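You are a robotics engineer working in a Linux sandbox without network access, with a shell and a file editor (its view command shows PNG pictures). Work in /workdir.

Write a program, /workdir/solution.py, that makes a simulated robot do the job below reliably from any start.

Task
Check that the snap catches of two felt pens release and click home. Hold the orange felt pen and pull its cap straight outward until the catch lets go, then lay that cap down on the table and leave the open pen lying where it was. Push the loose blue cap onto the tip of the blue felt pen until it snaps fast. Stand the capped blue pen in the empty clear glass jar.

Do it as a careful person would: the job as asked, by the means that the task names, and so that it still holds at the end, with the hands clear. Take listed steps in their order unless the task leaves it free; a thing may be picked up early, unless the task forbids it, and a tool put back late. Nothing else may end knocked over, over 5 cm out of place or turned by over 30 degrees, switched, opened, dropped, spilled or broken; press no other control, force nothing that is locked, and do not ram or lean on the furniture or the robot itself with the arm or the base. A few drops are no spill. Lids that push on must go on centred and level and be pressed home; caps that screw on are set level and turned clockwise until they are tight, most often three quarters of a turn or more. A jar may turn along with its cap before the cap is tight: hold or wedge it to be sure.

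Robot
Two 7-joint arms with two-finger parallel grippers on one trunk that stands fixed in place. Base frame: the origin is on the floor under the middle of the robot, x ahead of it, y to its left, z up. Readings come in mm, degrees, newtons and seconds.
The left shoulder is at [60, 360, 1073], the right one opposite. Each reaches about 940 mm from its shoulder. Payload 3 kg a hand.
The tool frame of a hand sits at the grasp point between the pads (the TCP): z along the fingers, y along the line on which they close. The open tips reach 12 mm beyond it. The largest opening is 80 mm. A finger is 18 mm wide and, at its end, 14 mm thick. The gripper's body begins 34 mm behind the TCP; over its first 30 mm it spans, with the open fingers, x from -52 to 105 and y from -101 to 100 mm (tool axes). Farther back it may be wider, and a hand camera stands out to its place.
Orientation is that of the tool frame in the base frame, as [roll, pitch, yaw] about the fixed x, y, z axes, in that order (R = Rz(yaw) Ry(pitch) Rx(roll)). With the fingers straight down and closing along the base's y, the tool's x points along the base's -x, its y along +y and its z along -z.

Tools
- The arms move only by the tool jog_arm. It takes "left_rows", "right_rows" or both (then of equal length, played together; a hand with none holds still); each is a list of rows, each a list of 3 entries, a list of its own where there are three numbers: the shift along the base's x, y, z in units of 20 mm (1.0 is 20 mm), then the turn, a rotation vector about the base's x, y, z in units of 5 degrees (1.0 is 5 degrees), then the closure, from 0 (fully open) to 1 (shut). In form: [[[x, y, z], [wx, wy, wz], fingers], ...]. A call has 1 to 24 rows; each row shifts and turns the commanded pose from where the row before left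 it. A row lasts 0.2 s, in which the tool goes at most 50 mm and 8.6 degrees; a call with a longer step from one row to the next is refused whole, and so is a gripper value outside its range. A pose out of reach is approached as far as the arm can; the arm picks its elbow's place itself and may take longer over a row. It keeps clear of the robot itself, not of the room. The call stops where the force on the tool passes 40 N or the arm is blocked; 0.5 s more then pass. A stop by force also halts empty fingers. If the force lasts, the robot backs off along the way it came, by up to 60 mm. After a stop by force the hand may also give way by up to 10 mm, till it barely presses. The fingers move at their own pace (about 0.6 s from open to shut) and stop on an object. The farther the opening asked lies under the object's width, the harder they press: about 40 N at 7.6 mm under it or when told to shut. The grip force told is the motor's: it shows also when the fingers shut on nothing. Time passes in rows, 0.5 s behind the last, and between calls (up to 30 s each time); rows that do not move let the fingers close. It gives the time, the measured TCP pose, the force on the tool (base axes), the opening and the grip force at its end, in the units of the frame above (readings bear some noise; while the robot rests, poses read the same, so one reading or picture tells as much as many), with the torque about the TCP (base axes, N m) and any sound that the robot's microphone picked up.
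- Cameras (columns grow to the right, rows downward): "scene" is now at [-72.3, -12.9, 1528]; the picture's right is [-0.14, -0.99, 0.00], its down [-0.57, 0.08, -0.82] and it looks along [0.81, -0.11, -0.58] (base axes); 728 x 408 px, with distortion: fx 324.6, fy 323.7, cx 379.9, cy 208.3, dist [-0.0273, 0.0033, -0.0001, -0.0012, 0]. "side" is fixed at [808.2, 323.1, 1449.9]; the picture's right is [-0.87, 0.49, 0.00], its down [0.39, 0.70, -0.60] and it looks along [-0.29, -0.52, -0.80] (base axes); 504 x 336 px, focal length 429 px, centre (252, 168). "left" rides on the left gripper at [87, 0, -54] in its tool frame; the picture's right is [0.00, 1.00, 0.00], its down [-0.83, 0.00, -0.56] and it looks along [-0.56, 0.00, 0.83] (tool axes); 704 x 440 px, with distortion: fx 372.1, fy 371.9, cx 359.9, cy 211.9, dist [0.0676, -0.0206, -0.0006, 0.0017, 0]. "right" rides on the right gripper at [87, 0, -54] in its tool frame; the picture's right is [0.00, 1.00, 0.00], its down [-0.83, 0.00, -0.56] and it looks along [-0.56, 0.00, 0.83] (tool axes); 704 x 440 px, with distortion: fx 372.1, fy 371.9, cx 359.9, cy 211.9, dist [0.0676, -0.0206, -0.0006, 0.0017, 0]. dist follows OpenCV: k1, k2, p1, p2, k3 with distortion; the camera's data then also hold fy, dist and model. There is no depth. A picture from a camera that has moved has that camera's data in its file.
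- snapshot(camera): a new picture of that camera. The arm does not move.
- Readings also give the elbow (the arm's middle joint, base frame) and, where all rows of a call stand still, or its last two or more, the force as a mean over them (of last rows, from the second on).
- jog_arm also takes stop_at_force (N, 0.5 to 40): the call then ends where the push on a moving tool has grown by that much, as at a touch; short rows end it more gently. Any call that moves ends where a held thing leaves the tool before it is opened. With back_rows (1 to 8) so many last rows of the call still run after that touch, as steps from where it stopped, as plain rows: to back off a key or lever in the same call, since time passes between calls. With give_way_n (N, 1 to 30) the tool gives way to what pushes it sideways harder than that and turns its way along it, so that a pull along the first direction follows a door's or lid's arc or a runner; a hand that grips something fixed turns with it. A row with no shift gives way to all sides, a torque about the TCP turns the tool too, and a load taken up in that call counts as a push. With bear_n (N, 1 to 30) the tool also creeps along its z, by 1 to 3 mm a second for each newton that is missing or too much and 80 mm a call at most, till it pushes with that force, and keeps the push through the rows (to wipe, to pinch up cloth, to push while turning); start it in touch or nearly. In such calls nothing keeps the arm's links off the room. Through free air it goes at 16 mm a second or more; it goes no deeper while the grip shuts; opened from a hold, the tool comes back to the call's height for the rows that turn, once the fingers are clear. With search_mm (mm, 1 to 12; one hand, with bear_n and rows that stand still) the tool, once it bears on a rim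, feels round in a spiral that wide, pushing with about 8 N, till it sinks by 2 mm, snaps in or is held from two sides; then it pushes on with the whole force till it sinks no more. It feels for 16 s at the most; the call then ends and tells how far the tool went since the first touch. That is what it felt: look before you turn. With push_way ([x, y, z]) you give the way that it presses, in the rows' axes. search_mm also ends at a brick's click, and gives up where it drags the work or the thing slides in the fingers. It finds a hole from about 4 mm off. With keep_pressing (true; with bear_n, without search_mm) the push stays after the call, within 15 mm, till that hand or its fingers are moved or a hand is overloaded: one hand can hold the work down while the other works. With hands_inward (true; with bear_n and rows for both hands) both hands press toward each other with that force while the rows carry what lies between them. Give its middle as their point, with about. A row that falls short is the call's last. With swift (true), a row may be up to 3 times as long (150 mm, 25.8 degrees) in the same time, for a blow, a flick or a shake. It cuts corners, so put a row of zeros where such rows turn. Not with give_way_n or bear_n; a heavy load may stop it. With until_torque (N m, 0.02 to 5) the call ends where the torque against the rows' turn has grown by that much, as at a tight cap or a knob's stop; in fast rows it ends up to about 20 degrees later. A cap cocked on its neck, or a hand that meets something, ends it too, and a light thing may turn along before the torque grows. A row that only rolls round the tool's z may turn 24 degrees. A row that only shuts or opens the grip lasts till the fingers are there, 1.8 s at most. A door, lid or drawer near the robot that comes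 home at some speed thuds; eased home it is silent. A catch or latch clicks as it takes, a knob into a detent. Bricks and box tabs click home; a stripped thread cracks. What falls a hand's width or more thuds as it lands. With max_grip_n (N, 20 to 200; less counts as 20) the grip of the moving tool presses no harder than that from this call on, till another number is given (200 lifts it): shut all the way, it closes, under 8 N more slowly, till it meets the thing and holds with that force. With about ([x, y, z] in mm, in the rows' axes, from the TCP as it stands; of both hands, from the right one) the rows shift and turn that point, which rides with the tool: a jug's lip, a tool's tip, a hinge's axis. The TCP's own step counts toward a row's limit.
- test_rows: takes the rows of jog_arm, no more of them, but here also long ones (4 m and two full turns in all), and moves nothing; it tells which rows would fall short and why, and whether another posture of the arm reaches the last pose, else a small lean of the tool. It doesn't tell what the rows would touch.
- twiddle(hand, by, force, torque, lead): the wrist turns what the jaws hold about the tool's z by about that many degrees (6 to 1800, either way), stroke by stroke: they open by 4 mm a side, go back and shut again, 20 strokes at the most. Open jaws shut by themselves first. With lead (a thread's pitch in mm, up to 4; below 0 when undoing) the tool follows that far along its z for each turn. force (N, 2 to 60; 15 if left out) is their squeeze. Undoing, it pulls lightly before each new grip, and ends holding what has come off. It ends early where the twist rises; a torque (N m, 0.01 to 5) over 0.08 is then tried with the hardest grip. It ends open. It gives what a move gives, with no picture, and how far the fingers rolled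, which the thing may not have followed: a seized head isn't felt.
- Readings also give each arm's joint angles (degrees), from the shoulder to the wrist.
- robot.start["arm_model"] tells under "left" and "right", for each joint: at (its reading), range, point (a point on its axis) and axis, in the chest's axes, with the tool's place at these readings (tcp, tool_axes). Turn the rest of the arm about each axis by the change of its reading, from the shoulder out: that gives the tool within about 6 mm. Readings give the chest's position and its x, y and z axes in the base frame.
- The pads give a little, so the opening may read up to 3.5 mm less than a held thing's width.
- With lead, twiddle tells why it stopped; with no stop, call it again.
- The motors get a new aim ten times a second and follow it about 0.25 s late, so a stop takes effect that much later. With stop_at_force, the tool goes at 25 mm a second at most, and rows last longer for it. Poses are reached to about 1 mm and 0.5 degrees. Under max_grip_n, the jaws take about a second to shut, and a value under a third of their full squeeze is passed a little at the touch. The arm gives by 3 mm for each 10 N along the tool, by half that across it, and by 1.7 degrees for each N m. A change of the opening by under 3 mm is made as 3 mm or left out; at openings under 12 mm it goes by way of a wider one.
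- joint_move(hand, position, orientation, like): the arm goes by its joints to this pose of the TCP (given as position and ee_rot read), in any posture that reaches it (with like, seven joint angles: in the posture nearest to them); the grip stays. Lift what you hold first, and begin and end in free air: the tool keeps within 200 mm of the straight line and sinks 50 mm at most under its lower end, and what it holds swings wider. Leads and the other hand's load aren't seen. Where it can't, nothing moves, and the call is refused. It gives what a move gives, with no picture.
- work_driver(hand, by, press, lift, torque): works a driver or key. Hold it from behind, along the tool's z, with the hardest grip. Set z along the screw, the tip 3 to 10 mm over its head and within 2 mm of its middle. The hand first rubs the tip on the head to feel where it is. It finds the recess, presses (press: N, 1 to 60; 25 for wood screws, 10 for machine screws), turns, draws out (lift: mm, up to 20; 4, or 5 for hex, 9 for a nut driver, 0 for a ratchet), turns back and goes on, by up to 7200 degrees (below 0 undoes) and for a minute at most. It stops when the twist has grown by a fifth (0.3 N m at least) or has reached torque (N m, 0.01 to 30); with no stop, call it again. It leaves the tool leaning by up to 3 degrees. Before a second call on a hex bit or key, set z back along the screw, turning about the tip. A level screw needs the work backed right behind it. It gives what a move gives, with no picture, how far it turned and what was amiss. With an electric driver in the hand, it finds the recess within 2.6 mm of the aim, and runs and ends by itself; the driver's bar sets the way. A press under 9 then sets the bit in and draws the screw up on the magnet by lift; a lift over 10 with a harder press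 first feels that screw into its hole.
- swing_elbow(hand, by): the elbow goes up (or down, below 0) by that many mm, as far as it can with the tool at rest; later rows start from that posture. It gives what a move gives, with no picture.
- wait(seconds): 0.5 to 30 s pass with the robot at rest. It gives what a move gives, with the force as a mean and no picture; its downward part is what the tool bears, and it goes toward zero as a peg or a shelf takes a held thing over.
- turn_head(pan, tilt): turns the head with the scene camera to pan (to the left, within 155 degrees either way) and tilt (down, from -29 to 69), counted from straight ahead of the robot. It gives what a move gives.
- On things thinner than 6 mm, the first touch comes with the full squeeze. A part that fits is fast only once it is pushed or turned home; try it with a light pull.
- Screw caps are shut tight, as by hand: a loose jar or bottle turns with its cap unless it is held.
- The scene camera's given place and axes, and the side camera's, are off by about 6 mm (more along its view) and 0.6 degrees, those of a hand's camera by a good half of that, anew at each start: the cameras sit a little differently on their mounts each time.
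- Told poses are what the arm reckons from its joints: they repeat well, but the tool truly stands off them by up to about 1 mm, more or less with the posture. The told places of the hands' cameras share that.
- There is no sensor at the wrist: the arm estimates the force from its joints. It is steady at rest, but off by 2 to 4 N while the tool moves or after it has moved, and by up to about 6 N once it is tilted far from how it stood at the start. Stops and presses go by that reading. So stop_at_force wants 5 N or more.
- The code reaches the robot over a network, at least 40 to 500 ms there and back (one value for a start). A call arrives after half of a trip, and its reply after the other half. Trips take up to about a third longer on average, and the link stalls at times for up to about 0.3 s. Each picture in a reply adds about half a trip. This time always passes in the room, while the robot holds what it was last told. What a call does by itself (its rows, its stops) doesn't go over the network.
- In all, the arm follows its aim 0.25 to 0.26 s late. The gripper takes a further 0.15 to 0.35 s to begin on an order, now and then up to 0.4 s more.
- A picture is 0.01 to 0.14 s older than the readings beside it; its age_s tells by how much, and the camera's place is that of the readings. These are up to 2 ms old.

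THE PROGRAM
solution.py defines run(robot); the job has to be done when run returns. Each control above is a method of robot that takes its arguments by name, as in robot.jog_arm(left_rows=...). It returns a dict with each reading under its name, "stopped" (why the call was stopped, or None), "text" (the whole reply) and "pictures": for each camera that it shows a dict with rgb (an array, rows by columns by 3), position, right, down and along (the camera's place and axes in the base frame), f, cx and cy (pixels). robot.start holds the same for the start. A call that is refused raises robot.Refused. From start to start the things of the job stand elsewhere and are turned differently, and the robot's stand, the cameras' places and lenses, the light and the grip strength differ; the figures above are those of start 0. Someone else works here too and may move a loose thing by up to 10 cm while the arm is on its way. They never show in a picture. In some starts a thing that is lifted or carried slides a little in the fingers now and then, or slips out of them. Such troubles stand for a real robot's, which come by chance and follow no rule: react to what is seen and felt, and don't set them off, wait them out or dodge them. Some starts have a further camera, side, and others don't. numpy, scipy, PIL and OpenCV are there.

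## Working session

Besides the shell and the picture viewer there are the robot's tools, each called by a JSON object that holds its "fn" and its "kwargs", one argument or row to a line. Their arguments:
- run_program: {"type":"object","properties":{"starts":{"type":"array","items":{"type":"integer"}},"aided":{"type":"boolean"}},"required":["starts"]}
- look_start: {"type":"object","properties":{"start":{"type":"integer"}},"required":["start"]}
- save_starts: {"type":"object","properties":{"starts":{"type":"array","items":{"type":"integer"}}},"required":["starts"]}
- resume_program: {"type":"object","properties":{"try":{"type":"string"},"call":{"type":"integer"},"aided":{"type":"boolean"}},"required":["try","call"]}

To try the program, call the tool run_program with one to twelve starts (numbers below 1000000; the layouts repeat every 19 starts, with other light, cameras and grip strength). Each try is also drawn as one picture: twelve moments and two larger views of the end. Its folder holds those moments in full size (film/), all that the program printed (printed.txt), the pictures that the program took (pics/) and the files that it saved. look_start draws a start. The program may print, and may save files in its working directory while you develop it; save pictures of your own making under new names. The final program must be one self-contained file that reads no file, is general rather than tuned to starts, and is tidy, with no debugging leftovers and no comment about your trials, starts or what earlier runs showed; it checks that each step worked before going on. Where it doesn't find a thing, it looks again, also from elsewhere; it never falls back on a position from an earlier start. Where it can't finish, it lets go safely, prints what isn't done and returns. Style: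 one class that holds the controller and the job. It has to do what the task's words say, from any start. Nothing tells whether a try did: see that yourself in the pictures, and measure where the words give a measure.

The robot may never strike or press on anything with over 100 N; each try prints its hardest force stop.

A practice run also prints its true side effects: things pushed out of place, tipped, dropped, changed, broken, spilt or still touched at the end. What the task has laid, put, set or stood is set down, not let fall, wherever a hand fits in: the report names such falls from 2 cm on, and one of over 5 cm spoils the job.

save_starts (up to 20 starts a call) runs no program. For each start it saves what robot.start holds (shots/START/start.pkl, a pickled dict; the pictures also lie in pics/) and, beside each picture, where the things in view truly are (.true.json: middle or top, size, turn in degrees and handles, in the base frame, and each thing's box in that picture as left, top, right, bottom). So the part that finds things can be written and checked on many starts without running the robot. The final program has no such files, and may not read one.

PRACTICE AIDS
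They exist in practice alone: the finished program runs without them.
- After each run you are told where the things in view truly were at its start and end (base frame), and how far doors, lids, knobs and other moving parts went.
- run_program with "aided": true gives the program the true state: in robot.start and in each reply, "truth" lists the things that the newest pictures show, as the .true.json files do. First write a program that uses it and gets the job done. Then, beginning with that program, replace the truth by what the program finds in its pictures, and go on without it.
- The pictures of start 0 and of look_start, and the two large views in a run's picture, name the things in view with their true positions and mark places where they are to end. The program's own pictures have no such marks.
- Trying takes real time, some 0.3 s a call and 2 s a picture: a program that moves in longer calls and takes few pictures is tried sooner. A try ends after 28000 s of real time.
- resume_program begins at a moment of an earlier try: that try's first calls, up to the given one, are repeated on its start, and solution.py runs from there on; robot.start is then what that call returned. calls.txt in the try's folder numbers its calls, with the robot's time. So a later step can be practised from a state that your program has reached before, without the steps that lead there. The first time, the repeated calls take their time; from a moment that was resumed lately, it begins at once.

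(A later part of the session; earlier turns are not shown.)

{"fn": "run_program", "kwargs": {
  "starts": [1,4,8,9,10,12,13,14,15,16,17,18],
  "aided": true
}}

```text
start 1: the program ran to its end; ended at 172 s after 152 calls; force stops 0; side effects: none; picture: runs/010_start1/film.png
truly, at the start (base frame, mm): felt pen middle [716.0, 146.0, 727.0], turned -90.0 degrees; felt pen middle [716.0, -150.0, 727.0], turned -90.0 degrees; water jar top [743.0, 218.0, 724.0], turned 79.0 degrees; felt pen lid middle [700.0, -80.0, 739.0], turned -90.0 degrees; water jar middle [743.0, 218.0, 762.0], turned 79.0 degrees; felt pen lid middle [665.0, 144.0, 728.0], turned -90.0 degrees; wooden disc middle [946.0, -152.0, 722.0], turned -90.0 degrees; spin art machine on-off key middle [913.0, -371.0, 755.0], slid to -0.0 (shut 0.0, open 4.0); rechargeable cell middle [1035.0, -239.0, 768.0], turned -90.0 degrees; blank plywood gift tag middle [930.0, 168.0, 721.0], turned -90.0 degrees; scratch art board middle [942.0, 340.0, 721.0], turned -90.0 degrees; craft stick frame middle [970.0, 0.0, 722.0], turned -90.0 degrees; wooden disc middle [1046.0, -152.0, 722.0], turned -90.0 degrees
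truly, at the end (base frame, mm): felt pen middle [709.0, 147.0, 727.0], turned -87.0 degrees; felt pen middle [745.0, 221.0, 788.0], turned -163.0 degrees; water jar top [743.0, 218.0, 724.0], turned 79.0 degrees; felt pen lid middle [745.0, 221.0, 840.0], turned -147.0 degrees; water jar middle [743.0, 218.0, 762.0], turned 79.0 degrees; felt pen lid middle [718.0, 45.0, 728.0], turned 90.0 degrees; blank plywood gift tag middle [930.0, 168.0, 721.0], turned -90.0 degrees; wooden disc middle [946.0, -152.0, 722.0], turned -90.0 degrees; spin art machine on-off key middle [913.0, -371.0, 755.0], slid to -0.0 (shut 0.0, open 4.0)
truly, parts that move: spin art machine on-off key slides from 0 (shut) to 4 (open) mm: -0 at the start, -0 to -0 on the way, -0 at the end; spin art machine turntable turns from 0 (shut) to 360 (open) degrees: 0 at the start, 0 to 0 on the way, 0 at the end; glue gun on-off key slides from 0 (shut) to 4 (open) mm: -0 at the start, -0 to -0 on the way, -0 at the end; spin art machine paint arm turns from 0 (shut) to 90 (open) degrees: 0 at the start, 0 to 0 on the way, 0 at the end
Setback: the orange pen slipped out of the left hand.
The job is done.

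start 4: the program ran to its end; ended at 147 s after 130 calls; force stops 0; side effects: none; picture: runs/010_start4/film.png
truly, at the start (base frame, mm): felt pen middle [716.0, 97.0, 727.0], turned -90.0 degrees; felt pen middle [716.0, -200.0, 727.0], turned -90.0 degrees; water jar top [832.0, -90.0, 724.0], turned 62.0 degrees; felt pen lid middle [665.0, 94.0, 728.0], turned -90.0 degrees; felt pen lid middle [700.0, -130.0, 739.0], turned -90.0 degrees; water jar middle [832.0, -90.0, 762.0], turned 62.0 degrees; spin art machine on-off key middle [913.0, -421.0, 755.0], slid to -0.0 (shut 0.0, open 4.0)
truly, at the end (base frame, mm): felt pen middle [714.0, 98.0, 727.0], turned -87.0 degrees; felt pen middle [827.0, -85.0, 780.0], turned -105.0 degrees; water jar top [832.0, -90.0, 724.0], turned 62.0 degrees; felt pen lid middle [808.0, -64.0, 823.0], turned -99.0 degrees; felt pen lid middle [696.0, -3.0, 728.0], turned -30.0 degrees; water jar middle [832.0, -90.0, 762.0], turned 62.0 degrees; blank plywood gift tag middle [930.0, 118.0, 721.0], turned -90.0 degrees; wooden disc middle [946.0, -202.0, 722.0], turned -90.0 degrees
truly, parts that move: spin art machine on-off key slides from 0 (shut) to 4 (open) mm: -0 at the start, -0 to -0 on the way, -0 at the end; glue gun on-off key slides from 0 (shut) to 4 (open) mm: -0 at the start, -0 to -0 on the way, -0 at the end; spin art machine turntable turns from 0 (shut) to 360 (open) degrees: 0 at the start, 0 to 0 on the way, 0 at the end; glue gun trigger slides from 0 (shut) to 8 (open) mm: -0 at the start, -0 to -0 on the way, -0 at the end
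The job is done.

start 8: the program ran to its end; ended at 168 s after 129 calls; force stops 0; side effects: none; picture: runs/010_start8/film.png
truly, at the start (base frame, mm): felt pen middle [666.0, 146.0, 727.0], turned -90.0 degrees; felt pen middle [666.0, -150.0, 727.0], turned -90.0 degrees; water jar top [698.0, 12.0, 724.0], turned -19.0 degrees; felt pen lid middle [650.0, -80.0, 739.0], turned -90.0 degrees; felt pen lid middle [615.0, 144.0, 728.0], turned -90.0 degrees; spin art machine on-off key middle [863.0, -371.0, 755.0], slid to -0.0 (shut 0.0, open 4.0); water jar middle [698.0, 12.0, 762.0], turned -19.0 degrees; wooden disc middle [896.0, -152.0, 722.0], turned -90.0 degrees; rechargeable cell middle [985.0, -239.0, 768.0], turned -90.0 degrees; spin art machine turntable middle [985.0, -365.0, 758.0], turned to 0.0 degrees (shut 0.0, open 360.0); spin art machine middle [967.0, -356.0, 769.0], turned -90.0 degrees
truly, at the end (base frame, mm): felt pen middle [665.0, 150.0, 727.0], turned 93.0 degrees; felt pen middle [698.0, 14.0, 788.0], turned -160.0 degrees; water jar top [698.0, 12.0, 724.0], turned -19.0 degrees; felt pen lid middle [698.0, 14.0, 840.0], turned 147.0 degrees; felt pen lid middle [628.0, 85.0, 728.0], turned -90.0 degrees; water jar middle [698.0, 12.0, 762.0], turned -19.0 degrees; blank plywood gift tag middle [880.0, 168.0, 721.0], turned -90.0 degrees; wooden disc middle [896.0, -152.0, 722.0], turned -90.0 degrees
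truly, parts that move: spin art machine on-off key slides from 0 (shut) to 4 (open) mm: -0 at the start, -0 to -0 on the way, -0 at the end; spin art machine turntable turns from 0 (shut) to 360 (open) degrees: 0 at the start, 0 to 0 on the way, 0 at the end; glue gun trigger slides from 0 (shut) to 8 (open) mm: -0 at the start, -0 to -0 on the way, -0 at the end; glue gun on-off key slides from 0 (shut) to 4 (open) mm: -0 at the start, -0 to -0 on the way, -0 at the end
The job is done.

start 9: the program ran to its end; ended at 244 s after 195 calls; force stops 0; side effects: none; picture: runs/010_start9/film.png
truly, at the start (base frame, mm): felt pen middle [666.0, 146.0, 727.0], turned -90.0 degrees; felt pen middle [666.0, -150.0, 727.0], turned -90.0 degrees; water jar top [788.0, 45.0, 724.0], turned 91.0 degrees; felt pen lid middle [615.0, 144.0, 728.0], turned -90.0 degrees; felt pen lid middle [650.0, -80.0, 739.0], turned -90.0 degrees; water jar middle [788.0, 45.0, 762.0], turned 91.0 degrees
truly, at the end (base frame, mm): felt pen middle [665.0, 149.0, 727.0], turned -87.0 degrees; felt pen middle [786.0, 45.0, 788.0], turned -70.0 degrees; water jar top [788.0, 45.0, 724.0], turned 91.0 degrees; felt pen lid middle [786.0, 45.0, 840.0], turned -40.0 degrees; felt pen lid middle [668.0, 225.0, 728.0], turned 94.0 degrees; water jar middle [788.0, 45.0, 762.0], turned 91.0 degrees; spin art machine on-off key middle [863.0, -371.0, 755.0], slid to -0.0 (shut 0.0, open 4.0); wooden disc middle [896.0, -152.0, 722.0], turned -90.0 degrees; blank plywood gift tag middle [880.0, 168.0, 721.0], turned -90.0 degrees; rechargeable cell middle [985.0, -239.0, 768.0], turned -90.0 degrees; scratch art board middle [892.0, 340.0, 721.0], turned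 -90.0 degrees; spin art machine turntable middle [985.0, -365.0, 758.0], turned to 0.0 degrees (shut 0.0, open 360.0); craft stick frame middle [920.0, 0.0, 722.0], turned -90.0 degrees; spin art machine middle [967.0, -356.0, 769.0], turned -90.0 degrees; ink pad middle [972.0, 168.0, 726.0], turned -90.0 degrees; wooden disc middle [996.0, -152.0, 722.0], turned -90.0 degrees
truly, parts that move: spin art machine on-off key slides from 0 (shut) to 4 (open) mm: -0 at the start, -0 to -0 on the way, -0 at the end; glue gun on-off key slides from 0 (shut) to 4 (open) mm: -0 at the start, -0 to -0 on the way, -0 at the end; glue gun trigger slides from 0 (shut) to 8 (open) mm: -0 at the start, -0 to -0 on the way, -0 at the end; spin art machine turntable turns from 0 (shut) to 360 (open) degrees: 0 at the start, 0 to 0 on the way, 0 at the end; spin art machine paint arm turns from 0 (shut) to 90 (open) degrees: 0 at the start, 0 to 0 on the way, 0 at the end
Setback: the orange cap is not where it was.
Setback: the orange cap is not where it was.
The job is done.

start 10: the program ran to its end; ended at 205 s after 151 calls; force stops 0; side effects: none; picture: runs/010_start10/film.png
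truly, at the start (base frame, mm): felt pen middle [666.0, 197.0, 727.0], turned -90.0 degrees; felt pen middle [666.0, -100.0, 727.0], turned -90.0 degrees; water jar top [681.0, 110.0, 724.0], turned -144.0 degrees; felt pen lid middle [615.0, 194.0, 728.0], turned -90.0 degrees; water jar middle [681.0, 110.0, 762.0], turned -144.0 degrees; felt pen lid middle [650.0, -30.0, 739.0], turned -90.0 degrees; spin art machine on-off key middle [863.0, -321.0, 755.0], slid to -0.0 (shut 0.0, open 4.0); blank plywood gift tag middle [880.0, 218.0, 721.0], turned -90.0 degrees; scratch art board middle [892.0, 390.0, 721.0], turned -90.0 degrees
truly, at the end (base frame, mm): felt pen middle [676.0, 199.0, 727.0], turned -87.0 degrees; felt pen middle [684.0, 110.0, 788.0], turned -38.0 degrees; water jar top [681.0, 110.0, 724.0], turned -145.0 degrees; felt pen lid middle [683.0, 110.0, 840.0], turned 107.0 degrees; water jar middle [681.0, 110.0, 762.0], turned -145.0 degrees; felt pen lid middle [671.0, 257.0, 728.0], turned 120.0 degrees; blank plywood gift tag middle [880.0, 218.0, 721.0], turned -90.0 degrees; wooden disc middle [896.0, -102.0, 722.0], turned -90.0 degrees; spin art machine on-off key middle [863.0, -321.0, 755.0], slid to -0.0 (shut 0.0, open 4.0)
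truly, parts that move: spin art machine on-off key slides from 0 (shut) to 4 (open) mm: -0 at the start, -0 to -0 on the way, -0 at the end; spin art machine turntable turns from 0 (shut) to 360 (open) degrees: 0 at the start, 0 to 0 on the way, 0 at the end; glue gun on-off key slides from 0 (shut) to 4 (open) mm: -0 at the start, -0 to -0 on the way, -0 at the end; glue gun trigger slides from 0 (shut) to 8 (open) mm: -0 at the start, -0 to -0 on the way, -0 at the end
The job is done.

start 12: the program ran to its end; ended at 306 s after 263 calls; force stops 0; side effects: none; picture: runs/010_start12/film.png
truly, at the start (base frame, mm): felt pen middle [666.0, 96.0, 727.0], turned -90.0 degrees; felt pen middle [666.0, -200.0, 727.0], turned -90.0 degrees; water jar top [762.0, -84.0, 724.0], turned 102.0 degrees; felt pen lid middle [650.0, -130.0, 739.0], turned -90.0 degrees; felt pen lid middle [615.0, 94.0, 728.0], turned -90.0 degrees; water jar middle [762.0, -84.0, 762.0], turned 102.0 degrees; spin art machine on-off key middle [863.0, -421.0, 755.0], slid to -0.0 (shut 0.0, open 4.0); wooden disc middle [896.0, -202.0, 722.0], turned -90.0 degrees
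truly, at the end (base frame, mm): felt pen middle [668.0, 127.0, 727.0], turned 86.0 degrees; felt pen middle [758.0, -81.0, 788.0], turned 97.0 degrees; water jar top [762.0, -84.0, 724.0], turned 102.0 degrees; felt pen lid middle [758.0, -80.0, 840.0], turned -179.0 degrees; felt pen lid middle [667.0, 16.0, 728.0], turned -90.0 degrees; water jar middle [762.0, -84.0, 762.0], turned 102.0 degrees; blank plywood gift tag middle [880.0, 118.0, 721.0], turned -90.0 degrees; wooden disc middle [896.0, -202.0, 722.0], turned -90.0 degrees; scratch art board middle [892.0, 290.0, 721.0], turned -90.0 degrees; craft stick frame middle [920.0, -50.0, 722.0], turned -90.0 degrees
truly, parts that move: spin art machine on-off key slides from 0 (shut) to 4 (open) mm: -0 at the start, -0 to -0 on the way, -0 at the end; glue gun on-off key slides from 0 (shut) to 4 (open) mm: -0 at the start, -0 to -0 on the way, -0 at the end; spin art machine turntable turns from 0 (shut) to 360 (open) degrees: 0 at the start, 0 to 0 on the way, 0 at the end; glue gun trigger slides from 0 (shut) to 8 (open) mm: -0 at the start, -0 to -0 on the way, -0 at the end; spin art machine paint arm turns from 0 (shut) to 90 (open) degrees: 0 at the start, 0 to 0 on the way, 0 at the end
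Setback: the blue cap slipped out of the left hand.
Setback: the blue cap lies the other way round.
Setback: the jar is not where it was.
Setback: the jar is not where it was.
Setback: the jar is not where it was.
The job is done.

start 13: the program ran to its end; ended at 246 s after 196 calls; force stops 0; side effects: none; picture: runs/010_start13/film.png
truly, at the start (base frame, mm): felt pen middle [666.0, 146.0, 727.0], turned -90.0 degrees; felt pen middle [666.0, -150.0, 727.0], turned -90.0 degrees; water jar top [705.0, 42.0, 724.0], turned 72.0 degrees; felt pen lid middle [615.0, 144.0, 728.0], turned -90.0 degrees; felt pen lid middle [650.0, -80.0, 739.0], turned -90.0 degrees; water jar middle [705.0, 42.0, 762.0], turned 72.0 degrees; spin art machine on-off key middle [863.0, -371.0, 755.0], slid to -0.0 (shut 0.0, open 4.0); blank plywood gift tag middle [880.0, 168.0, 721.0], turned -90.0 degrees; scratch art board middle [892.0, 340.0, 721.0], turned -90.0 degrees; wooden disc middle [896.0, -152.0, 722.0], turned -90.0 degrees
truly, at the end (base frame, mm): felt pen middle [663.0, 146.0, 727.0], turned 93.0 degrees; felt pen middle [706.0, 45.0, 788.0], turned -151.0 degrees; water jar top [705.0, 42.0, 724.0], turned 72.0 degrees; felt pen lid middle [707.0, 46.0, 840.0], turned -125.0 degrees; water jar middle [705.0, 42.0, 762.0], turned 72.0 degrees; felt pen lid middle [666.0, 205.0, 728.0], turned -61.0 degrees; blank plywood gift tag middle [880.0, 168.0, 721.0], turned -90.0 degrees; wooden disc middle [896.0, -152.0, 722.0], turned -90.0 degrees
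truly, parts that move: spin art machine on-off key slides from 0 (shut) to 4 (open) mm: -0 at the start, -0 to -0 on the way, -0 at the end; spin art machine turntable turns from 0 (shut) to 360 (open) degrees: 0 at the start, 0 to 0 on the way, 0 at the end; glue gun on-off key slides from 0 (shut) to 4 (open) mm: -0 at the start, -0 to -0 on the way, -0 at the end
Setback: the left hand found no way to a free place.
Setback: the left hand found no way to a free place.
Setback: the left hand found no way to a free place.
The job is done.

start 14: the program ran to its end; ended at 155 s after 133 calls; force stops 0; side effects: none; picture: runs/010_start14/film.png
truly, at the start (base frame, mm): felt pen middle [716.0, 147.0, 727.0], turned -90.0 degrees; felt pen middle [716.0, -150.0, 727.0], turned -90.0 degrees; water jar top [853.0, -26.0, 724.0], turned 14.0 degrees; felt pen lid middle [665.0, 144.0, 728.0], turned -90.0 degrees; felt pen lid middle [700.0, -80.0, 739.0], turned -90.0 degrees; scratch art board middle [942.0, 340.0, 721.0], turned -90.0 degrees; blank plywood gift tag middle [930.0, 168.0, 721.0], turned -90.0 degrees; spin art machine on-off key middle [913.0, -371.0, 755.0], slid to -0.0 (shut 0.0, open 4.0); water jar middle [853.0, -26.0, 762.0], turned 14.0 degrees
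truly, at the end (base frame, mm): felt pen middle [713.0, 146.0, 727.0], turned -86.0 degrees; felt pen middle [851.0, -24.0, 788.0], turned -60.0 degrees; water jar top [853.0, -26.0, 724.0], turned 15.0 degrees; felt pen lid middle [851.0, -24.0, 840.0], turned -45.0 degrees; felt pen lid middle [698.0, -15.0, 728.0], turned -30.0 degrees; water jar middle [853.0, -26.0, 762.0], turned 15.0 degrees; spin art machine on-off key middle [913.0, -371.0, 755.0], slid to -0.0 (shut 0.0, open 4.0); blank plywood gift tag middle [930.0, 168.0, 721.0], turned -90.0 degrees; wooden disc middle [946.0, -152.0, 722.0], turned -90.0 degrees; scratch art board middle [942.0, 340.0, 721.0], turned -90.0 degrees; rechargeable cell middle [1035.0, -239.0, 768.0], turned -90.0 degrees; ink pad middle [1022.0, 168.0, 726.0], turned -90.0 degrees; craft stick frame middle [970.0, 0.0, 722.0], turned -90.0 degrees; wooden stylus middle [1002.0, 340.0, 724.0], turned -90.0 degrees; spin art machine turntable middle [1035.0, -365.0, 758.0], turned to 0.0 degrees (shut 0.0, open 360.0); spin art machine middle [1017.0, -355.0, 769.0], turned -90.0 degrees
truly, parts that move: spin art machine on-off key slides from 0 (shut) to 4 (open) mm: -0 at the start, -0 to -0 on the way, -0 at the end; glue gun on-off key slides from 0 (shut) to 4 (open) mm: -0 at the start, -0 to -0 on the way, -0 at the end; spin art machine turntable turns from 0 (shut) to 360 (open) degrees: 0 at the start, 0 to 0 on the way, 0 at the end; spin art machine paint arm turns from 0 (shut) to 90 (open) degrees: 0 at the start, 0 to 0 on the way, 0 at the end; glue gun trigger slides from 0 (shut) to 8 (open) mm: -0 at the start, -0 to -0 on the way, -0 at the end
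The job is done.

start 15: the program ran to its end; ended at 194 s after 158 calls; force stops 0; side effects: none; picture: runs/010_start15/film.png
truly, at the start (base frame, mm): felt pen middle [716.0, 96.0, 727.0], turned -90.0 degrees; felt pen middle [716.0, -200.0, 727.0], turned -90.0 degrees; water jar top [674.0, -60.0, 724.0], turned 163.0 degrees; felt pen lid middle [665.0, 94.0, 728.0], turned -90.0 degrees; water jar middle [674.0, -60.0, 762.0], turned 163.0 degrees; felt pen lid middle [700.0, -130.0, 739.0], turned -90.0 degrees; blank plywood gift tag middle [930.0, 118.0, 721.0], turned -90.0 degrees; scratch art board middle [942.0, 290.0, 721.0], turned -90.0 degrees
truly, at the end (base frame, mm): felt pen middle [714.0, 106.0, 727.0], turned -87.0 degrees; felt pen middle [677.0, -62.0, 788.0], turned -85.0 degrees; water jar top [674.0, -60.0, 724.0], turned 163.0 degrees; felt pen lid middle [677.0, -62.0, 840.0], turned -35.0 degrees; water jar middle [674.0, -60.0, 762.0], turned 163.0 degrees; felt pen lid middle [717.0, 34.0, 728.0], turned -59.0 degrees; blank plywood gift tag middle [930.0, 118.0, 721.0], turned -90.0 degrees; wooden disc middle [946.0, -202.0, 722.0], turned -90.0 degrees
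truly, parts that move: spin art machine on-off key slides from 0 (shut) to 4 (open) mm: -0 at the start, -0 to -0 on the way, -0 at the end; glue gun trigger slides from 0 (shut) to 8 (open) mm: -0 at the start, -0 to -0 on the way, -0 at the end; glue gun on-off key slides from 0 (shut) to 4 (open) mm: -0 at the start, -0 to -0 on the way, -0 at the end
The job is done.

start 16: the program ran to its end; ended at 188 s after 214 calls; force stops 0; side effects: none; picture: runs/010_start16/film.png
truly, at the start (base frame, mm): felt pen middle [716.0, 146.0, 727.0], turned -90.0 degrees; felt pen middle [716.0, -150.0, 727.0], turned -90.0 degrees; water jar top [689.0, -5.0, 724.0], turned 16.0 degrees; felt pen lid middle [665.0, 144.0, 728.0], turned -90.0 degrees; felt pen lid middle [700.0, -80.0, 739.0], turned -90.0 degrees; water jar middle [689.0, -5.0, 762.0], turned 16.0 degrees; spin art machine on-off key middle [913.0, -371.0, 755.0], slid to -0.0 (shut 0.0, open 4.0); wooden disc middle [946.0, -152.0, 722.0], turned -90.0 degrees; blank plywood gift tag middle [930.0, 168.0, 721.0], turned -90.0 degrees; scratch art board middle [942.0, 340.0, 721.0], turned -90.0 degrees
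truly, at the end (base frame, mm): felt pen middle [714.0, 148.0, 727.0], turned -87.0 degrees; felt pen middle [679.0, -368.0, 727.0], turned -90.0 degrees; water jar top [689.0, -5.0, 724.0], turned 16.0 degrees; felt pen lid middle [700.0, -80.0, 739.0], turned -90.0 degrees; water jar middle [689.0, -5.0, 762.0], turned 16.0 degrees; spin art machine on-off key middle [913.0, -371.0, 755.0], slid to -0.0 (shut 0.0, open 4.0); felt pen lid middle [656.0, 88.0, 728.0], turned -120.0 degrees; spin art machine middle [1017.0, -356.0, 769.0], turned -90.0 degrees; spin art machine turntable middle [1035.0, -365.0, 758.0], turned to 0.0 degrees (shut 0.0, open 360.0); wooden disc middle [946.0, -152.0, 722.0], turned -90.0 degrees; rechargeable cell middle [1035.0, -239.0, 768.0], turned -90.0 degrees; craft stick frame middle [970.0, 0.0, 722.0], turned -90.0 degrees; wooden disc middle [1046.0, -152.0, 722.0], turned -90.0 degrees; spin art machine paint arm middle [1117.0, -482.0, 831.0], turned to 0.0 degrees (shut 0.0, open 90.0)
truly, parts that move: spin art machine on-off key slides from 0 (shut) to 4 (open) mm: -0 at the start, -0 to -0 on the way, -0 at the end; glue gun on-off key slides from 0 (shut) to 4 (open) mm: -0 at the start, -0 to -0 on the way, -0 at the end; spin art machine turntable turns from 0 (shut) to 360 (open) degrees: 0 at the start, 0 to 0 on the way, 0 at the end; spin art machine paint arm turns from 0 (shut) to 90 (open) degrees: 0 at the start, 0 to 0 on the way, 0 at the end; glue gun trigger slides from 0 (shut) to 8 (open) mm: -0 at the start, -0 to -0 on the way, -0 at the end
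Setback: the left hand found no way to the blue cap.
Setback: the left hand found no way to the blue cap.
Setback: the left hand found no way to a free place.
Setback: the left hand found no way to a free place.
Setback: the left hand found no way to a free place.
Setback: the left hand found no way to a free place.
Setback: the left hand found no way to a free place.
Not done: snapping the blue cap on; standing the blue pen in the jar.

start 17: the program ran to its end; ended at 175 s after 128 calls; force stops 0; side effects: none; picture: runs/010_start17/film.png
truly, at the start (base frame, mm): felt pen middle [666.0, 147.0, 727.0], turned -90.0 degrees; felt pen middle [666.0, -150.0, 727.0], turned -90.0 degrees; water jar top [792.0, -121.0, 724.0], turned 177.0 degrees; felt pen lid middle [650.0, -80.0, 739.0], turned -90.0 degrees; felt pen lid middle [615.0, 144.0, 728.0], turned -90.0 degrees; water jar middle [792.0, -121.0, 762.0], turned 177.0 degrees; spin art machine on-off key middle [863.0, -371.0, 755.0], slid to -0.0 (shut 0.0, open 4.0); wooden disc middle [896.0, -152.0, 722.0], turned -90.0 degrees
truly, at the end (base frame, mm): felt pen middle [665.0, 149.0, 727.0], turned -87.0 degrees; felt pen middle [791.0, -119.0, 788.0], turned -79.0 degrees; water jar top [792.0, -121.0, 724.0], turned 177.0 degrees; felt pen lid middle [791.0, -119.0, 840.0], turned -65.0 degrees; felt pen lid middle [667.0, 25.0, 728.0], turned -1.0 degrees; water jar middle [792.0, -121.0, 762.0], turned 177.0 degrees; blank plywood gift tag middle [880.0, 168.0, 721.0], turned -90.0 degrees; wooden disc middle [896.0, -152.0, 722.0], turned -90.0 degrees
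truly, parts that move: spin art machine on-off key slides from 0 (shut) to 4 (open) mm: -0 at the start, -0 to -0 on the way, -0 at the end; glue gun on-off key slides from 0 (shut) to 4 (open) mm: -0 at the start, -0 to -0 on the way, -0 at the end; spin art machine turntable turns from 0 (shut) to 360 (open) degrees: 0 at the start, 0 to 0 on the way, 0 at the end; spin art machine paint arm turns from 0 (shut) to 90 (open) degrees: 0 at the start, 0 to 0 on the way, 0 at the end
The job is done.

start 18: the program ran to its end; ended at 187 s after 165 calls; force stops 0; side effects: none; picture: runs/010_start18/film.png
truly, at the start (base frame, mm): felt pen middle [666.0, 197.0, 727.0], turned -90.0 degrees; felt pen middle [666.0, -100.0, 727.0], turned -90.0 degrees; water jar top [743.0, 112.0, 724.0], turned -105.0 degrees; felt pen lid middle [615.0, 194.0, 728.0], turned -90.0 degrees; felt pen lid middle [650.0, -30.0, 739.0], turned -90.0 degrees; water jar middle [743.0, 112.0, 762.0], turned -105.0 degrees; spin art machine on-off key middle [863.0, -321.0, 755.0], slid to -0.0 (shut 0.0, open 4.0); wooden disc middle [896.0, -102.0, 722.0], turned -90.0 degrees; rechargeable cell middle [985.0, -189.0, 768.0], turned -90.0 degrees; blank plywood gift tag middle [880.0, 218.0, 721.0], turned -90.0 degrees; craft stick frame middle [920.0, 50.0, 722.0], turned -90.0 degrees
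truly, at the end (base frame, mm): felt pen middle [665.0, 196.0, 727.0], turned -87.0 degrees; felt pen middle [744.0, 113.0, 788.0], turned 20.0 degrees; water jar top [743.0, 112.0, 724.0], turned -105.0 degrees; felt pen lid middle [744.0, 113.0, 840.0], turned 165.0 degrees; felt pen lid middle [670.0, 36.0, 728.0], turned 0.0 degrees; water jar middle [743.0, 112.0, 762.0], turned -105.0 degrees; blank plywood gift tag middle [880.0, 218.0, 721.0], turned -90.0 degrees; wooden disc middle [896.0, -102.0, 722.0], turned -90.0 degrees
truly, parts that move: spin art machine on-off key slides from 0 (shut) to 4 (open) mm: -0 at the start, -0 to -0 on the way, -0 at the end; spin art machine turntable turns from 0 (shut) to 360 (open) degrees: 0 at the start, 0 to 0 on the way, 0 at the end; glue gun on-off key slides from 0 (shut) to 4 (open) mm: -0 at the start, -0 to -0 on the way, -0 at the end; spin art machine paint arm turns from 0 (shut) to 90 (open) degrees: 0 at the start, 0 to 0 on the way, 0 at the end; glue gun trigger slides from 0 (shut) to 8 (open) mm: -0 at the start, -0 to -0 on the way, -0 at the end
Setback: the blue cap slipped out of the left hand.
Setback: the blue cap slipped out of the left hand.
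The job is done.
```

```bash
cd /workdir && cat runs/010_start16/log.txt | cut -c1-260 | head -120
```

```text
[   0.0 #0 cpu    0] >> find_table
[   0.0 #4 cpu    2]    detect orange pen 1.0 at [719.1 144.5 724.8] ax [-1.   -0.06 -0.  ] err [ 3.1 -1.5 -2.2] (felt pen tilt 89 own 90.0)
[   0.0 #4 cpu    2] >> survey
[   6.2 #6 cpu    3]    travel left to a free place cost 0.0 (min 0.0) [614. 123. 964.] z [-0.  0. -1.] x [-1. -0.  0.] d 524 bend 87 q7 23 q [ 14  16   9 114  -4  50  26]
[   9.0 #9 cpu    3]    travel right to a free place cost 0.0 (min 0.0) [ 594. -120.  990.] z [-0. -0. -1.] x [-1.  0.  0.] d 513 bend 90 q7 24 q [ 16  12   8 116  -2  52  26]
[   9.0 #10 cpu    3]    detect jar 1.0 at [684.3  -4.9 767. ] ax [-0. -0.  1.] err [-4.7  0.1  4.5]
[   9.0 #10 cpu    4]    detect orange pen 1.0 at [717.7 146.5 726.1] ax [-1.   -0.05 -0.  ] err [ 1.7  0.5 -0.9] (felt pen tilt 89 own 90.0)
[   9.0 #10 cpu    4]    detect blue pen 0.99 at [ 715.7 -148.1  723.7] ax [-1. -0.  0.] err [-0.3  1.9 -3.3] (felt pen tilt 90 own 90.0)
[   9.0 #10 cpu    4]    detect blue cap 0.88 at [702.5 -82.9 737.1] ax [-0.  0.  1.] err [ 2.5 -2.9 -1.9] (felt pen lid tilt 0 own 0.0)
[   9.0 #10 cpu    4] >> pull_cap_off
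[   9.0 #10 cpu    4] >> pick left orange pen
[  14.9 #13 cpu    4]    travel left to the orange pen cost 1.6 (min 1.6) [728. 147. 840.] z [-0.01  0.   -1.  ] x [-1.   -0.04  0.01] d 614 bend 74 q7 20 q [13 43  6 90 -5 48 23]
[  14.9 #14 cpu    5]    there True orange pen at [716.6 146.5 726.7] ax [-1.   -0.05  0.  ] err [ 0.6  0.5 -0.3] (felt pen tilt 89 own 90.0) table 717.8
[  17.2 #16 cpu    5]    travel left to the orange pen cost 1.6 (min 1.6) [732. 147. 778.] z [ 0.01  0.   -1.  ] x [-1.   -0.05 -0.01] d 623 bend 68 q7 21 q [14 50  5 87 -6 43 24]
[  17.2 #17 cpu    5]    there True orange pen at [716.6 147.1 726.9] ax [-1.   -0.05  0.  ] err [ 0.6  1.1 -0.1] (felt pen tilt 89 own 90.0) table 719.0
[  22.8 #20 cpu    5]    seized left 12.5 33.4 off [-0.2  0.6  0.1  0.2 -0.4  0.1]
[  24.5 #22 cpu    5]    inspect left orange pen sup 0.87 change [ 0.2 -0.2 -1.   0.   0.8 -0.2] at [715.6 147.4 771.9] ax [-1.   -0.06  0.01] err [-0.4  0.4 -0.1] (felt pen tilt 89 own 89.2)
[  24.5 #22 cpu    5] >> meet left
[  28.2 #24 cpu    6]    travel right to a free place cost 0.0 (min 0.0) [ 700. -265.  900.] z [-0.  0. -1.] x [-1. -0.  0.] d 560 bend 79 q7 8 q [  6  28   3 105  -2  47  10]
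[  31.1 #26 cpu    6]    travel left to meet the other cost 4.2 (min 4.2) [750.  36. 868.] z [ 0.06 -0.83 -0.55] x [-0.98 -0.14  0.11] d 618 bend 63 q7 -2 q [-16  60  46  87  32  34  -7]
[  35.9 #29 cpu    6]    travel right to the orange pen cost 2.2 (min 2.2) [692. -25. 914.] z [-0.18  0.73 -0.66] x [-0.98 -0.14  0.12] d 608 bend 78 q7 -2 q [ -4  44  29  90  37  53 -11]
[  35.9 #30 cpu    6]    inspect left orange pen sup 0.91 change [-0.1  0.2  0.1  0.  -0.2  0.1] at [734.8  29.1 865.6] ax [-0.98 -0.14  0.12] err [-0.2  1.1 -0.4] (felt pen tilt 83 own 83.0)
[  35.9 #31 cpu    6]    sight right [ 0.3  0.7  0.2 -0.1  0.1 -0.6] at [735.   29.5 865.7] ax [-0.98 -0.13  0.12] err [ 1.   1.5 -0.3] (felt pen tilt 83 own 82.8)
[  38.8 #33 cpu    6]    sight right [ 0.5  1.5 -0.3 -0.1  0.3 -0.5] at [735.3  29.3 865.4] ax [-0.98 -0.13  0.13] err [ 1.3  1.3 -0.6] (felt pen tilt 83 own 82.8)
[  44.8 #36 cpu    6]    seized right 14.8 33.6 off [ 0.2 -0.9 -0.  -0.1 -0.1  0.1]
[  44.8 #37 cpu    6]    stopped None heard pop
[  49.0 #37 cpu    6]    shift 40.0 [1.2, -0.6, 0.3] [2.2, 1.2, 2.4]
[  50.6 #38 cpu    6] >> put_down right
[  53.7 #40 cpu    7]    travel left to a free place cost 0.0 (min 0.0) [700. 379. 809.] z [-0. -0. -1.] x [-1.  0.  0.] d 555 bend 71 q7 -2 q [-10  38   8 106  -8  37   4]
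[  57.2 #42 cpu    7]    travel right to set the orange cap down cost 6.0 (min 6.0) [654.  89. 779.] z [ 0.  0. -1.] x [-0.87  0.5  -0.  ] d 661 bend 69 q7 67 q [40 57 -4 73  4 49 65]
[  57.2 #43 cpu    7]    inspect right orange cap sup 0.94 change [-0.4 -0.1  0.3  0.   0.2  0. ] at [656.4  88.  772.1] ax [-0.87  0.5   0.  ] err [ 1.4 -0.   0.1] (felt pen lid tilt 90 own 89.9)
[  58.9 #44 cpu    7] >> lower right
[  60.9 #46 cpu    7]    stopped stopped in row 10 (right hand): the force on the tool changed by as much as was asked; the commanded pose now lies on the row's line, as far along as the tool got heard None
[  63.7 #46 cpu    7]    let go right [653.7  89.1 734.1] [1.3, -0.3, 1.2] [673.9  77.2 727.1]
[  66.9 #49 cpu    7]    there True orange cap at [656.4  88.6 727.3] ax [-0.87  0.5  -0.  ] err [ 0.4  0.6 -0.7] (felt pen lid tilt 90 own 90.0) table 719.2
[  66.9 #49 cpu    7] >> put_down left
[  70.9 #51 cpu    7]    travel right to a free place cost 0.0 (min 0.0) [ 699. -143.  898.] z [ 0. -0. -1.] x [-1.  0. -0.] d 588 bend 79 q7 19 q [20 33 -2 98  1 49 18]
[  73.4 #53 cpu    7]    travel left to set the orange pen down cost 1.2 (min 1.2) [731. 148. 777.] z [ 0.01  0.01 -1.  ] x [-1.   -0.05 -0.01] d 620 bend 68 q7 21 q [ 11  50   8  88 -10  42  26]
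[  73.4 #54 cpu    7]    inspect left orange pen sup 0.76 change [-1.7 -0.   1.1  0.   0.   0.2] at [717.5 147.6 770.1] ax [-1.   -0.05 -0.  ] err [ 1.5  0.6 -0.9] (felt pen tilt 90 own 90.1)
[  75.3 #55 cpu    7] >> lower left
[  77.4 #57 cpu    7]    stopped stopped in row 7 (left hand): the force on the tool changed by as much as was asked; the commanded pose now lies on the row's line, as far along as the tool got heard None
[  79.6 #57 cpu    7]    let go left [729.8 147.6 733.6] [0.1, 0.4, 0.9] [684.5 144.9 726.1]
[  82.8 #60 cpu    7]    there True orange pen at [715.  148.8 726.4] ax [-1.   -0.05  0.  ] err [ 1.   0.8 -0.6] (felt pen tilt 90 own 90.0) table 719.2
[  82.8 #60 cpu    7] >> push_cap_on
[  82.8 #60 cpu    8] >> pick right blue pen
[  85.3 #62 cpu    8]    travel right to the blue pen cost 2.0 (min 2.0) [ 737. -148.  834.] z [-0. -0. -1.] x [-1.  0.  0.] d 622 bend 73 q7 18 q [19 45 -2 87  1 48 17]
[  85.3 #63 cpu    8]    there True blue pen at [ 716.3 -148.8  726. ] ax [-1. -0. -0.] err [ 0.3  1.2 -1. ] (felt pen tilt 90 own 90.0) table 719.4
[  87.5 #65 cpu    8]    travel right to the blue pen cost 1.8 (min 1.8) [ 739. -149.  778.] z [-0.  0. -1.] x [-1. -0.  0.] d 629 bend 68 q7 17 q [18 51 -1 85  2 44 16]
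[  87.5 #66 cpu    8]    there True blue pen at [ 716.9 -149.2  725.9] ax [-1. -0. -0.] err [ 0.9  0.8 -1.1] (felt pen tilt 90 own 90.0) table 719.0
[  93.6 #69 cpu    8]    seized right 12.2 32.8 off [ 1.   0.4 -0.7  0.1 -0.1 -0.1]
[  95.2 #71 cpu    8]    inspect right blue pen sup 0.78 change [-0.5 -0.4  0.3  0.  -0.6 -0.3] at [ 717.9 -149.   770.4] ax [-1.   -0.   -0.01] err [ 1.9  1.  -0.6] (felt pen tilt 90 own 90.6)
[  95.2 #71 cpu    8] >> pick left blue cap
[  98.5 #73 cpu    8]    travel right to a free place cost 0.0 (min 0.0) [ 700. -368.  808.] z [ 0.  0. -1.] x [-1.  0. -0.] d 554 bend 70 q7 -1 q [  2  37  -2 106   3  36  -2]
[ 101.7 #75 cpu    9]    travel left to the blue cap cost 10.9 (min 10.9) [ 674. -102.  843.] z [ 0.24  0.25 -0.94] x [-0.66 -0.67 -0.34] d 675 bend 73 q7 93 q [ 47  56  -9  67 -15  57  95]
[ 101.7 #76 cpu    9]    there True blue cap at [701.4 -78.5 738.4] ax [-0. -0.  1.] err [ 1.4  1.5 -0.6] (felt pen lid tilt 0 own 0.0) table 718.9
[ 101.7 #77 cpu    9]    test ['left_rows'] left hand would fall short: row 2, 3, 4 (row 2: the arm would meet the other arm; short by 5.0 mm and 121.0 degrees; another posture of the arm reaches the last pose)
Setback: the left hand found no way to the blue cap.
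[ 101.7 #77 cpu    9] >> recover
[ 101.7 #77 cpu    9]    let go left [ 672.6 -102.5  842.2] [0.1, 0.0, 0.5] 
[ 104.3 #78 cpu    9] >> survey
[ 107.0 #80 cpu    9]    travel left to a free place cost 0.0 (min 0.0) [620. 138. 970.] z [-0. -0. -1.] x [-1.  0.  0.] d 525 bend 87 q7 21 q [ 19  16   2 113  -1  51  22]
[ 107.0 #81 cpu    9]    detect jar 1.0 at [686.1  -1.9 767.3] ax [-0.  0.  1.] err [-2.9  3.1  4.8]
[ 107.0 #81 cpu    9]    detect blue cap 0.42 at [707.3 -96.6 725.2] ax [-0.75  0.66  0.  ] err [  7.3 -16.6 -13.8] (felt pen lid tilt 0 own 90.0)
[ 110.5 #83 cpu    9]    travel left to a free place cost 1.4 (min 1.4) [645. -73. 996.] z [-0.  0. -1.] x [-1. -0.  0.] d 653 bend 87 q7 37 q [32 37  6 76 -4 67 39]
[ 110.5 #84 cpu   10]    detect blue cap 0.58 at [694.1 -86.6 739.1] ax [ 0. -0.  1.] err [-5.9 -6.6  0.1] (felt pen lid tilt 0 own 0.0)
[ 114.4 #86 cpu   10]    travel left to a free place cost 0.0 (min 0.0) [ 733.  215. 1004.] z [ 0.01  0.   -1.  ] x [-1.    0.   -0.01] d 616 bend 88 q7 12 q [11 28  1 89 -1 62 12]
[ 114.4 #87 cpu   10]    detect blue cap 0.58 at [694.1 -86.6 739.1] ax [ 0. -0.  1.] err [-5.9 -6.6  0.1] (felt pen lid tilt 0 own 0.0)
[ 117.3 #89 cpu   10]    travel left to a free place cost 0.2 (min 0.2) [ 574.  290. 1028.] z [-0.34 -0.   -0.94] x [-0.94  0.    0.34] d 535 bend 115 q7 7 q [  7   9   0 111   2  80   6]
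[ 117.3 #90 cpu   10]    detect blue cap 0.52 at [694.1 -86.6 739.1] ax [ 0. -0.  1.] err [-5.9 -6.6  0.1] (felt pen lid tilt 0 own 0.0)
[ 121.6 #92 cpu   10]    travel left to a free place cost 6.6 (min 6.6) [ 609. -112. 1019.] z [-0.23 -0.13 -0.97] x [-0.83 -0.49  0.26] d 675 bend 95 q7 67 q [31 40  9 67  8 79 67]
[ 121.6 #93 cpu   11]    detect blue cap 0.89 at [701.2 -80.6 737.8] ax [-0.  0.  1.] err [ 1.2 -0.6 -1.2] (felt pen lid tilt 0 own 0.0)
[ 121.6 #93 cpu   11] >> push_cap_on
[ 121.6 #93 cpu   11] >> pick left blue cap
[ 121.6 #94 cpu   11]    test ['left_rows'] left hand would fall short: row 1 (row 1: the arm would meet the other arm; short by 7.0 mm and 2.0 degrees; another posture of the arm reaches the last pose)
[ 121.6 #95 cpu   11]    test ['left_rows'] left hand would fall short: row 2 (row 2: the arm would meet the other arm; short by 31.0 mm and 0.0 degrees; another posture of the arm reaches the last pose)
[ 121.6 #96 cpu   11]    test ['left_rows'] left hand would fall short: row 2, 3, 4 (row 2: the arm would meet the other arm; short by 13.0 mm and 3.0 degrees; another posture of the arm reaches the last pose)
[ 121.6 #97 cpu   11]    test ['left_rows'] left hand would fall short: row 1, 2, 3, 4 (row 1: the arm is stretched; short by 47.0 mm and 135.0 degrees; another posture of the arm reaches the last pose)
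[ 121.6 #98 cpu   11]    test ['left_rows'] left hand would fall short: row 2, 3, 4, 5 (row 2: the arm is stretched; short by 51.0 mm and 147.0 degrees; another posture of the arm reaches the last pose)
[ 121.6 #99 cpu   11]    test ['left_rows'] left hand would fall short: row 3, 4, 5, 6, 7 (row 3: the arm is stretched; short by 40.0 mm and 163.0 degrees; another posture of the arm reaches the last pose)
[ 121.6 #100 cpu   11]    test ['left_rows'] left hand would fall short: row 3, 4, 5 (row 3: the arm would meet the other arm; short by 56.0 mm and 0.0 degrees; another posture of the arm reaches the last pose)
[ 134.0 #103 cpu   11]    travel left to the blue cap cost 41.4 (min 12.8) [ 645. -137.  816.] z [ 0.54  0.54 -0.64] x [0.45 0.46 0.77] d 693 bend 81 q7 -68 q [ 46  68  10  54 -61  77 -59]
[ 134.0 #104 cpu   11]    there True blue cap at [699.  -80.7 740.2] ax [-0. -0.  1.] err [-1.  -0.7  1.2] (felt pen lid tilt 0 own 0.0) table 718.9
Setback: the left hand found no way to the blue cap.
[ 134.0 #104 cpu   11] >> recover
[ 134.0 #104 cpu   11]    let go left [ 644.  -136.8  814.9] [0.6, -1.2, 0.8] 
[ 136.3 #105 cpu   11] >> survey
[ 136.3 #106 cpu   11]    test ['left_rows'] left hand would fall short: row 1 (row 1: the arm would meet the other arm; short by 308.0 mm and 132.0 degrees; another posture of the arm reaches the last pose)
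[ 136.3 #107 cpu   11]    test ['left_rows'] left hand would fall short: row 1, 2, 3 (row 1: the arm would meet the other arm; short by 183.0 mm and 0.0 degrees; another posture of the arm reaches the last pose)
[ 136.3 #108 cpu   11]    test ['left_rows'] left hand would fall short: row 1 (row 1: the arm would meet the other arm; short by 306.0 mm and 106.0 degrees; another posture of the arm reaches the last pose)
[ 136.3 #109 cpu   11]    test ['left_rows'] left hand would fall short: row 1, 2, 3 (row 1: the arm would meet the other arm; short by 183.0 mm and 0.0 degrees; another posture of the arm reaches the last pose)
[ 136.3 #110 cpu   11]    test ['left_rows'] left hand would fall short: row 1, 2, 3 (row 1: the arm would meet the other arm; short by 183.0 mm and 0.0 degrees; another posture of the arm reaches the last pose)
[ 136.3 #111 cpu   11]    test ['left_rows'] left hand would fall short: row 1 (row 1: the arm would meet the other arm; short by 340.0 mm and 132.0 degrees; another posture of the arm reaches the last pose)
[ 136.3 #112 cpu   12]    test ['left_rows'] left hand would fall short: row 1, 2, 3 (row 1: the arm would meet the other arm; short by 234.0 mm and 0.0 degrees; another posture of the arm reaches the last pose)
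[ 136.3 #113 cpu   12]    test ['left_rows'] left hand would fall short: row 1 (row 1: the arm would meet the other arm; short by 338.0 mm and 107.0 degrees; another posture of the arm reaches the last pose)
[ 136.3 #114 cpu   12]    test ['left_rows'] left hand would fall short: row 1, 2, 3 (row 1: the arm would meet the other arm; short by 234.0 mm and 0.0 degrees; another posture of the arm reaches the last pose)
[ 136.3 #115 cpu   12]    test ['left_rows'] left hand would fall short: row 1, 2, 3 (row 1: the arm would meet the other arm; short by 183.0 mm and 0.0 degrees; another posture of the arm reaches the last pose)
[ 136.3 #116 cpu   12]    test ['left_rows'] left hand would fall short: row 1 (row 1: the arm would meet the other arm; short by 308.0 mm and 128.0 degrees; another posture of the arm reaches the last pose)
[ 136.3 #117 cpu   12]    test ['left_rows'] left hand would fall short: row 1, 2, 3 (row 1: the arm would meet the other arm; short by 183.0 mm and 0.0 degrees; another posture of the arm reaches the last pose)
[ 136.3 #118 cpu   12]    test ['left_rows'] left hand would fall short: row 1 (row 1: the arm would meet the other arm; short by 297.0 mm and 100.0 degrees; another posture of the arm reaches the last pose)
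[ 136.3 #119 cpu   12]    test ['left_rows'] left hand would fall short: row 1, 2 (row 1: the arm would meet the other arm; short by 183.0 mm and 0.0 degrees; another posture of the arm reaches the last pose)
[ 136.3 #120 cpu   12]    test ['left_rows'] left hand would fall short: row 1, 2, 3 (row 1: the arm would meet the other arm; short by 234.0 mm and 0.0 degrees; another posture of the arm reaches the last pose)
[ 136.3 #121 cpu   12]    test ['left_rows'] left hand would fall short: row 1 (row 1: the arm would meet the other arm; short by 315.0 mm and 133.0 degrees; another posture of the arm reaches the last pose)
[ 136.3 #122 cpu   12]    test ['left_rows'] left hand would fall short: row 1, 2, 3 (row 1: the arm would meet the other arm; short by 183.0 mm and 0.0 degrees; another posture of the arm reaches the last pose)
Setback: the left hand found no way to a free place.
[ 136.3 #122 cpu   12] >> recover
[ 136.3 #122 cpu   12]    let go left [ 620.1 -161.1  844.3] [1.1, -0.2, 0.5] 
[ 143.8 #123 cpu   12] >> unload right
[ 143.8 #123 cpu   12] >> put_down right
[ 143.8 #124 cpu   12]    test ['left_rows'] left hand would fall short: row 1 (row 1: the arm would meet the other arm; short by 359.0 mm and 139.0 degrees; another posture of the arm reaches the last pose)
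[ 143.8 #125 cpu   12]    test ['left_rows'] left hand would fall short: row 1, 2, 3 (row 1: the arm would meet the other arm; short by 129.0 mm and 0.0 degrees; another posture of the arm reaches the last pose)
[ 143.8 #126 cpu   12]    test ['left_rows'] left hand would fall short: row 1 (row 1: the arm would meet the other arm; short by 359.0 mm and 113.0 degrees; another posture of the arm reaches the last pose)
[ 143.8 #127 cpu   12]    test ['left_rows'] left hand would fall short: row 1, 2, 3 (row 1: the arm would meet the other arm; short by 129.0 mm and 0.0 degrees; another posture of the arm reaches the last pose)
[ 143.8 #128 cpu   12]    test ['left_rows'] left hand would fall short: row 1, 2, 3 (row 1: the arm would meet the other arm; short by 129.0 mm and 0.0 degrees; another posture of the arm reaches the last pose)
[ 143.8 #129 cpu   12]    test ['left_rows'] left hand would fall short: row 1 (row 1: the arm would meet the other arm; short by 372.0 mm and 139.0 degrees; another posture of the arm reaches the last pose)
[ 143.8 #130 cpu   13]    test ['left_rows'] left hand would fall short: row 1, 2, 3 (row 1: the arm would meet the other arm; short by 161.0 mm and 0.0 degrees; another posture of the arm reaches the last pose)
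[ 143.8 #131 cpu   13]    test ['left_rows'] left hand would fall short: row 1 (row 1: the arm would meet the other arm; short by 372.0 mm and 113.0 degrees; another posture of the arm reaches the last pose)
[ 143.8 #132 cpu   13]    test ['left_rows'] left hand would fall short: row 1, 2, 3 (row 1: the arm would meet the other arm; short by 161.0 mm and 0.0 degrees; another posture of the arm reaches the last pose)
[ 143.8 #133 cpu   13]    test ['left_rows'] left hand would fall short: row 1, 2, 3 (row 1: the arm would meet the other arm; short by 129.0 mm and 0.0 degrees; another posture of the arm reaches the last pose)
[ 143.8 #134 cpu   13]    test ['left_rows'] left hand would fall short: row 1 (row 1: the arm would meet the other arm; short by 350.0 mm and 139.0 degrees; another posture of the arm reaches the last pose)
[ 143.8 #135 cpu   13]    test ['left_rows'] left hand would fall short: row 1, 2, 3 (row 1: the arm would meet the other arm; short by 129.0 mm and 0.0 degrees; another posture of the arm reaches the last pose)
```

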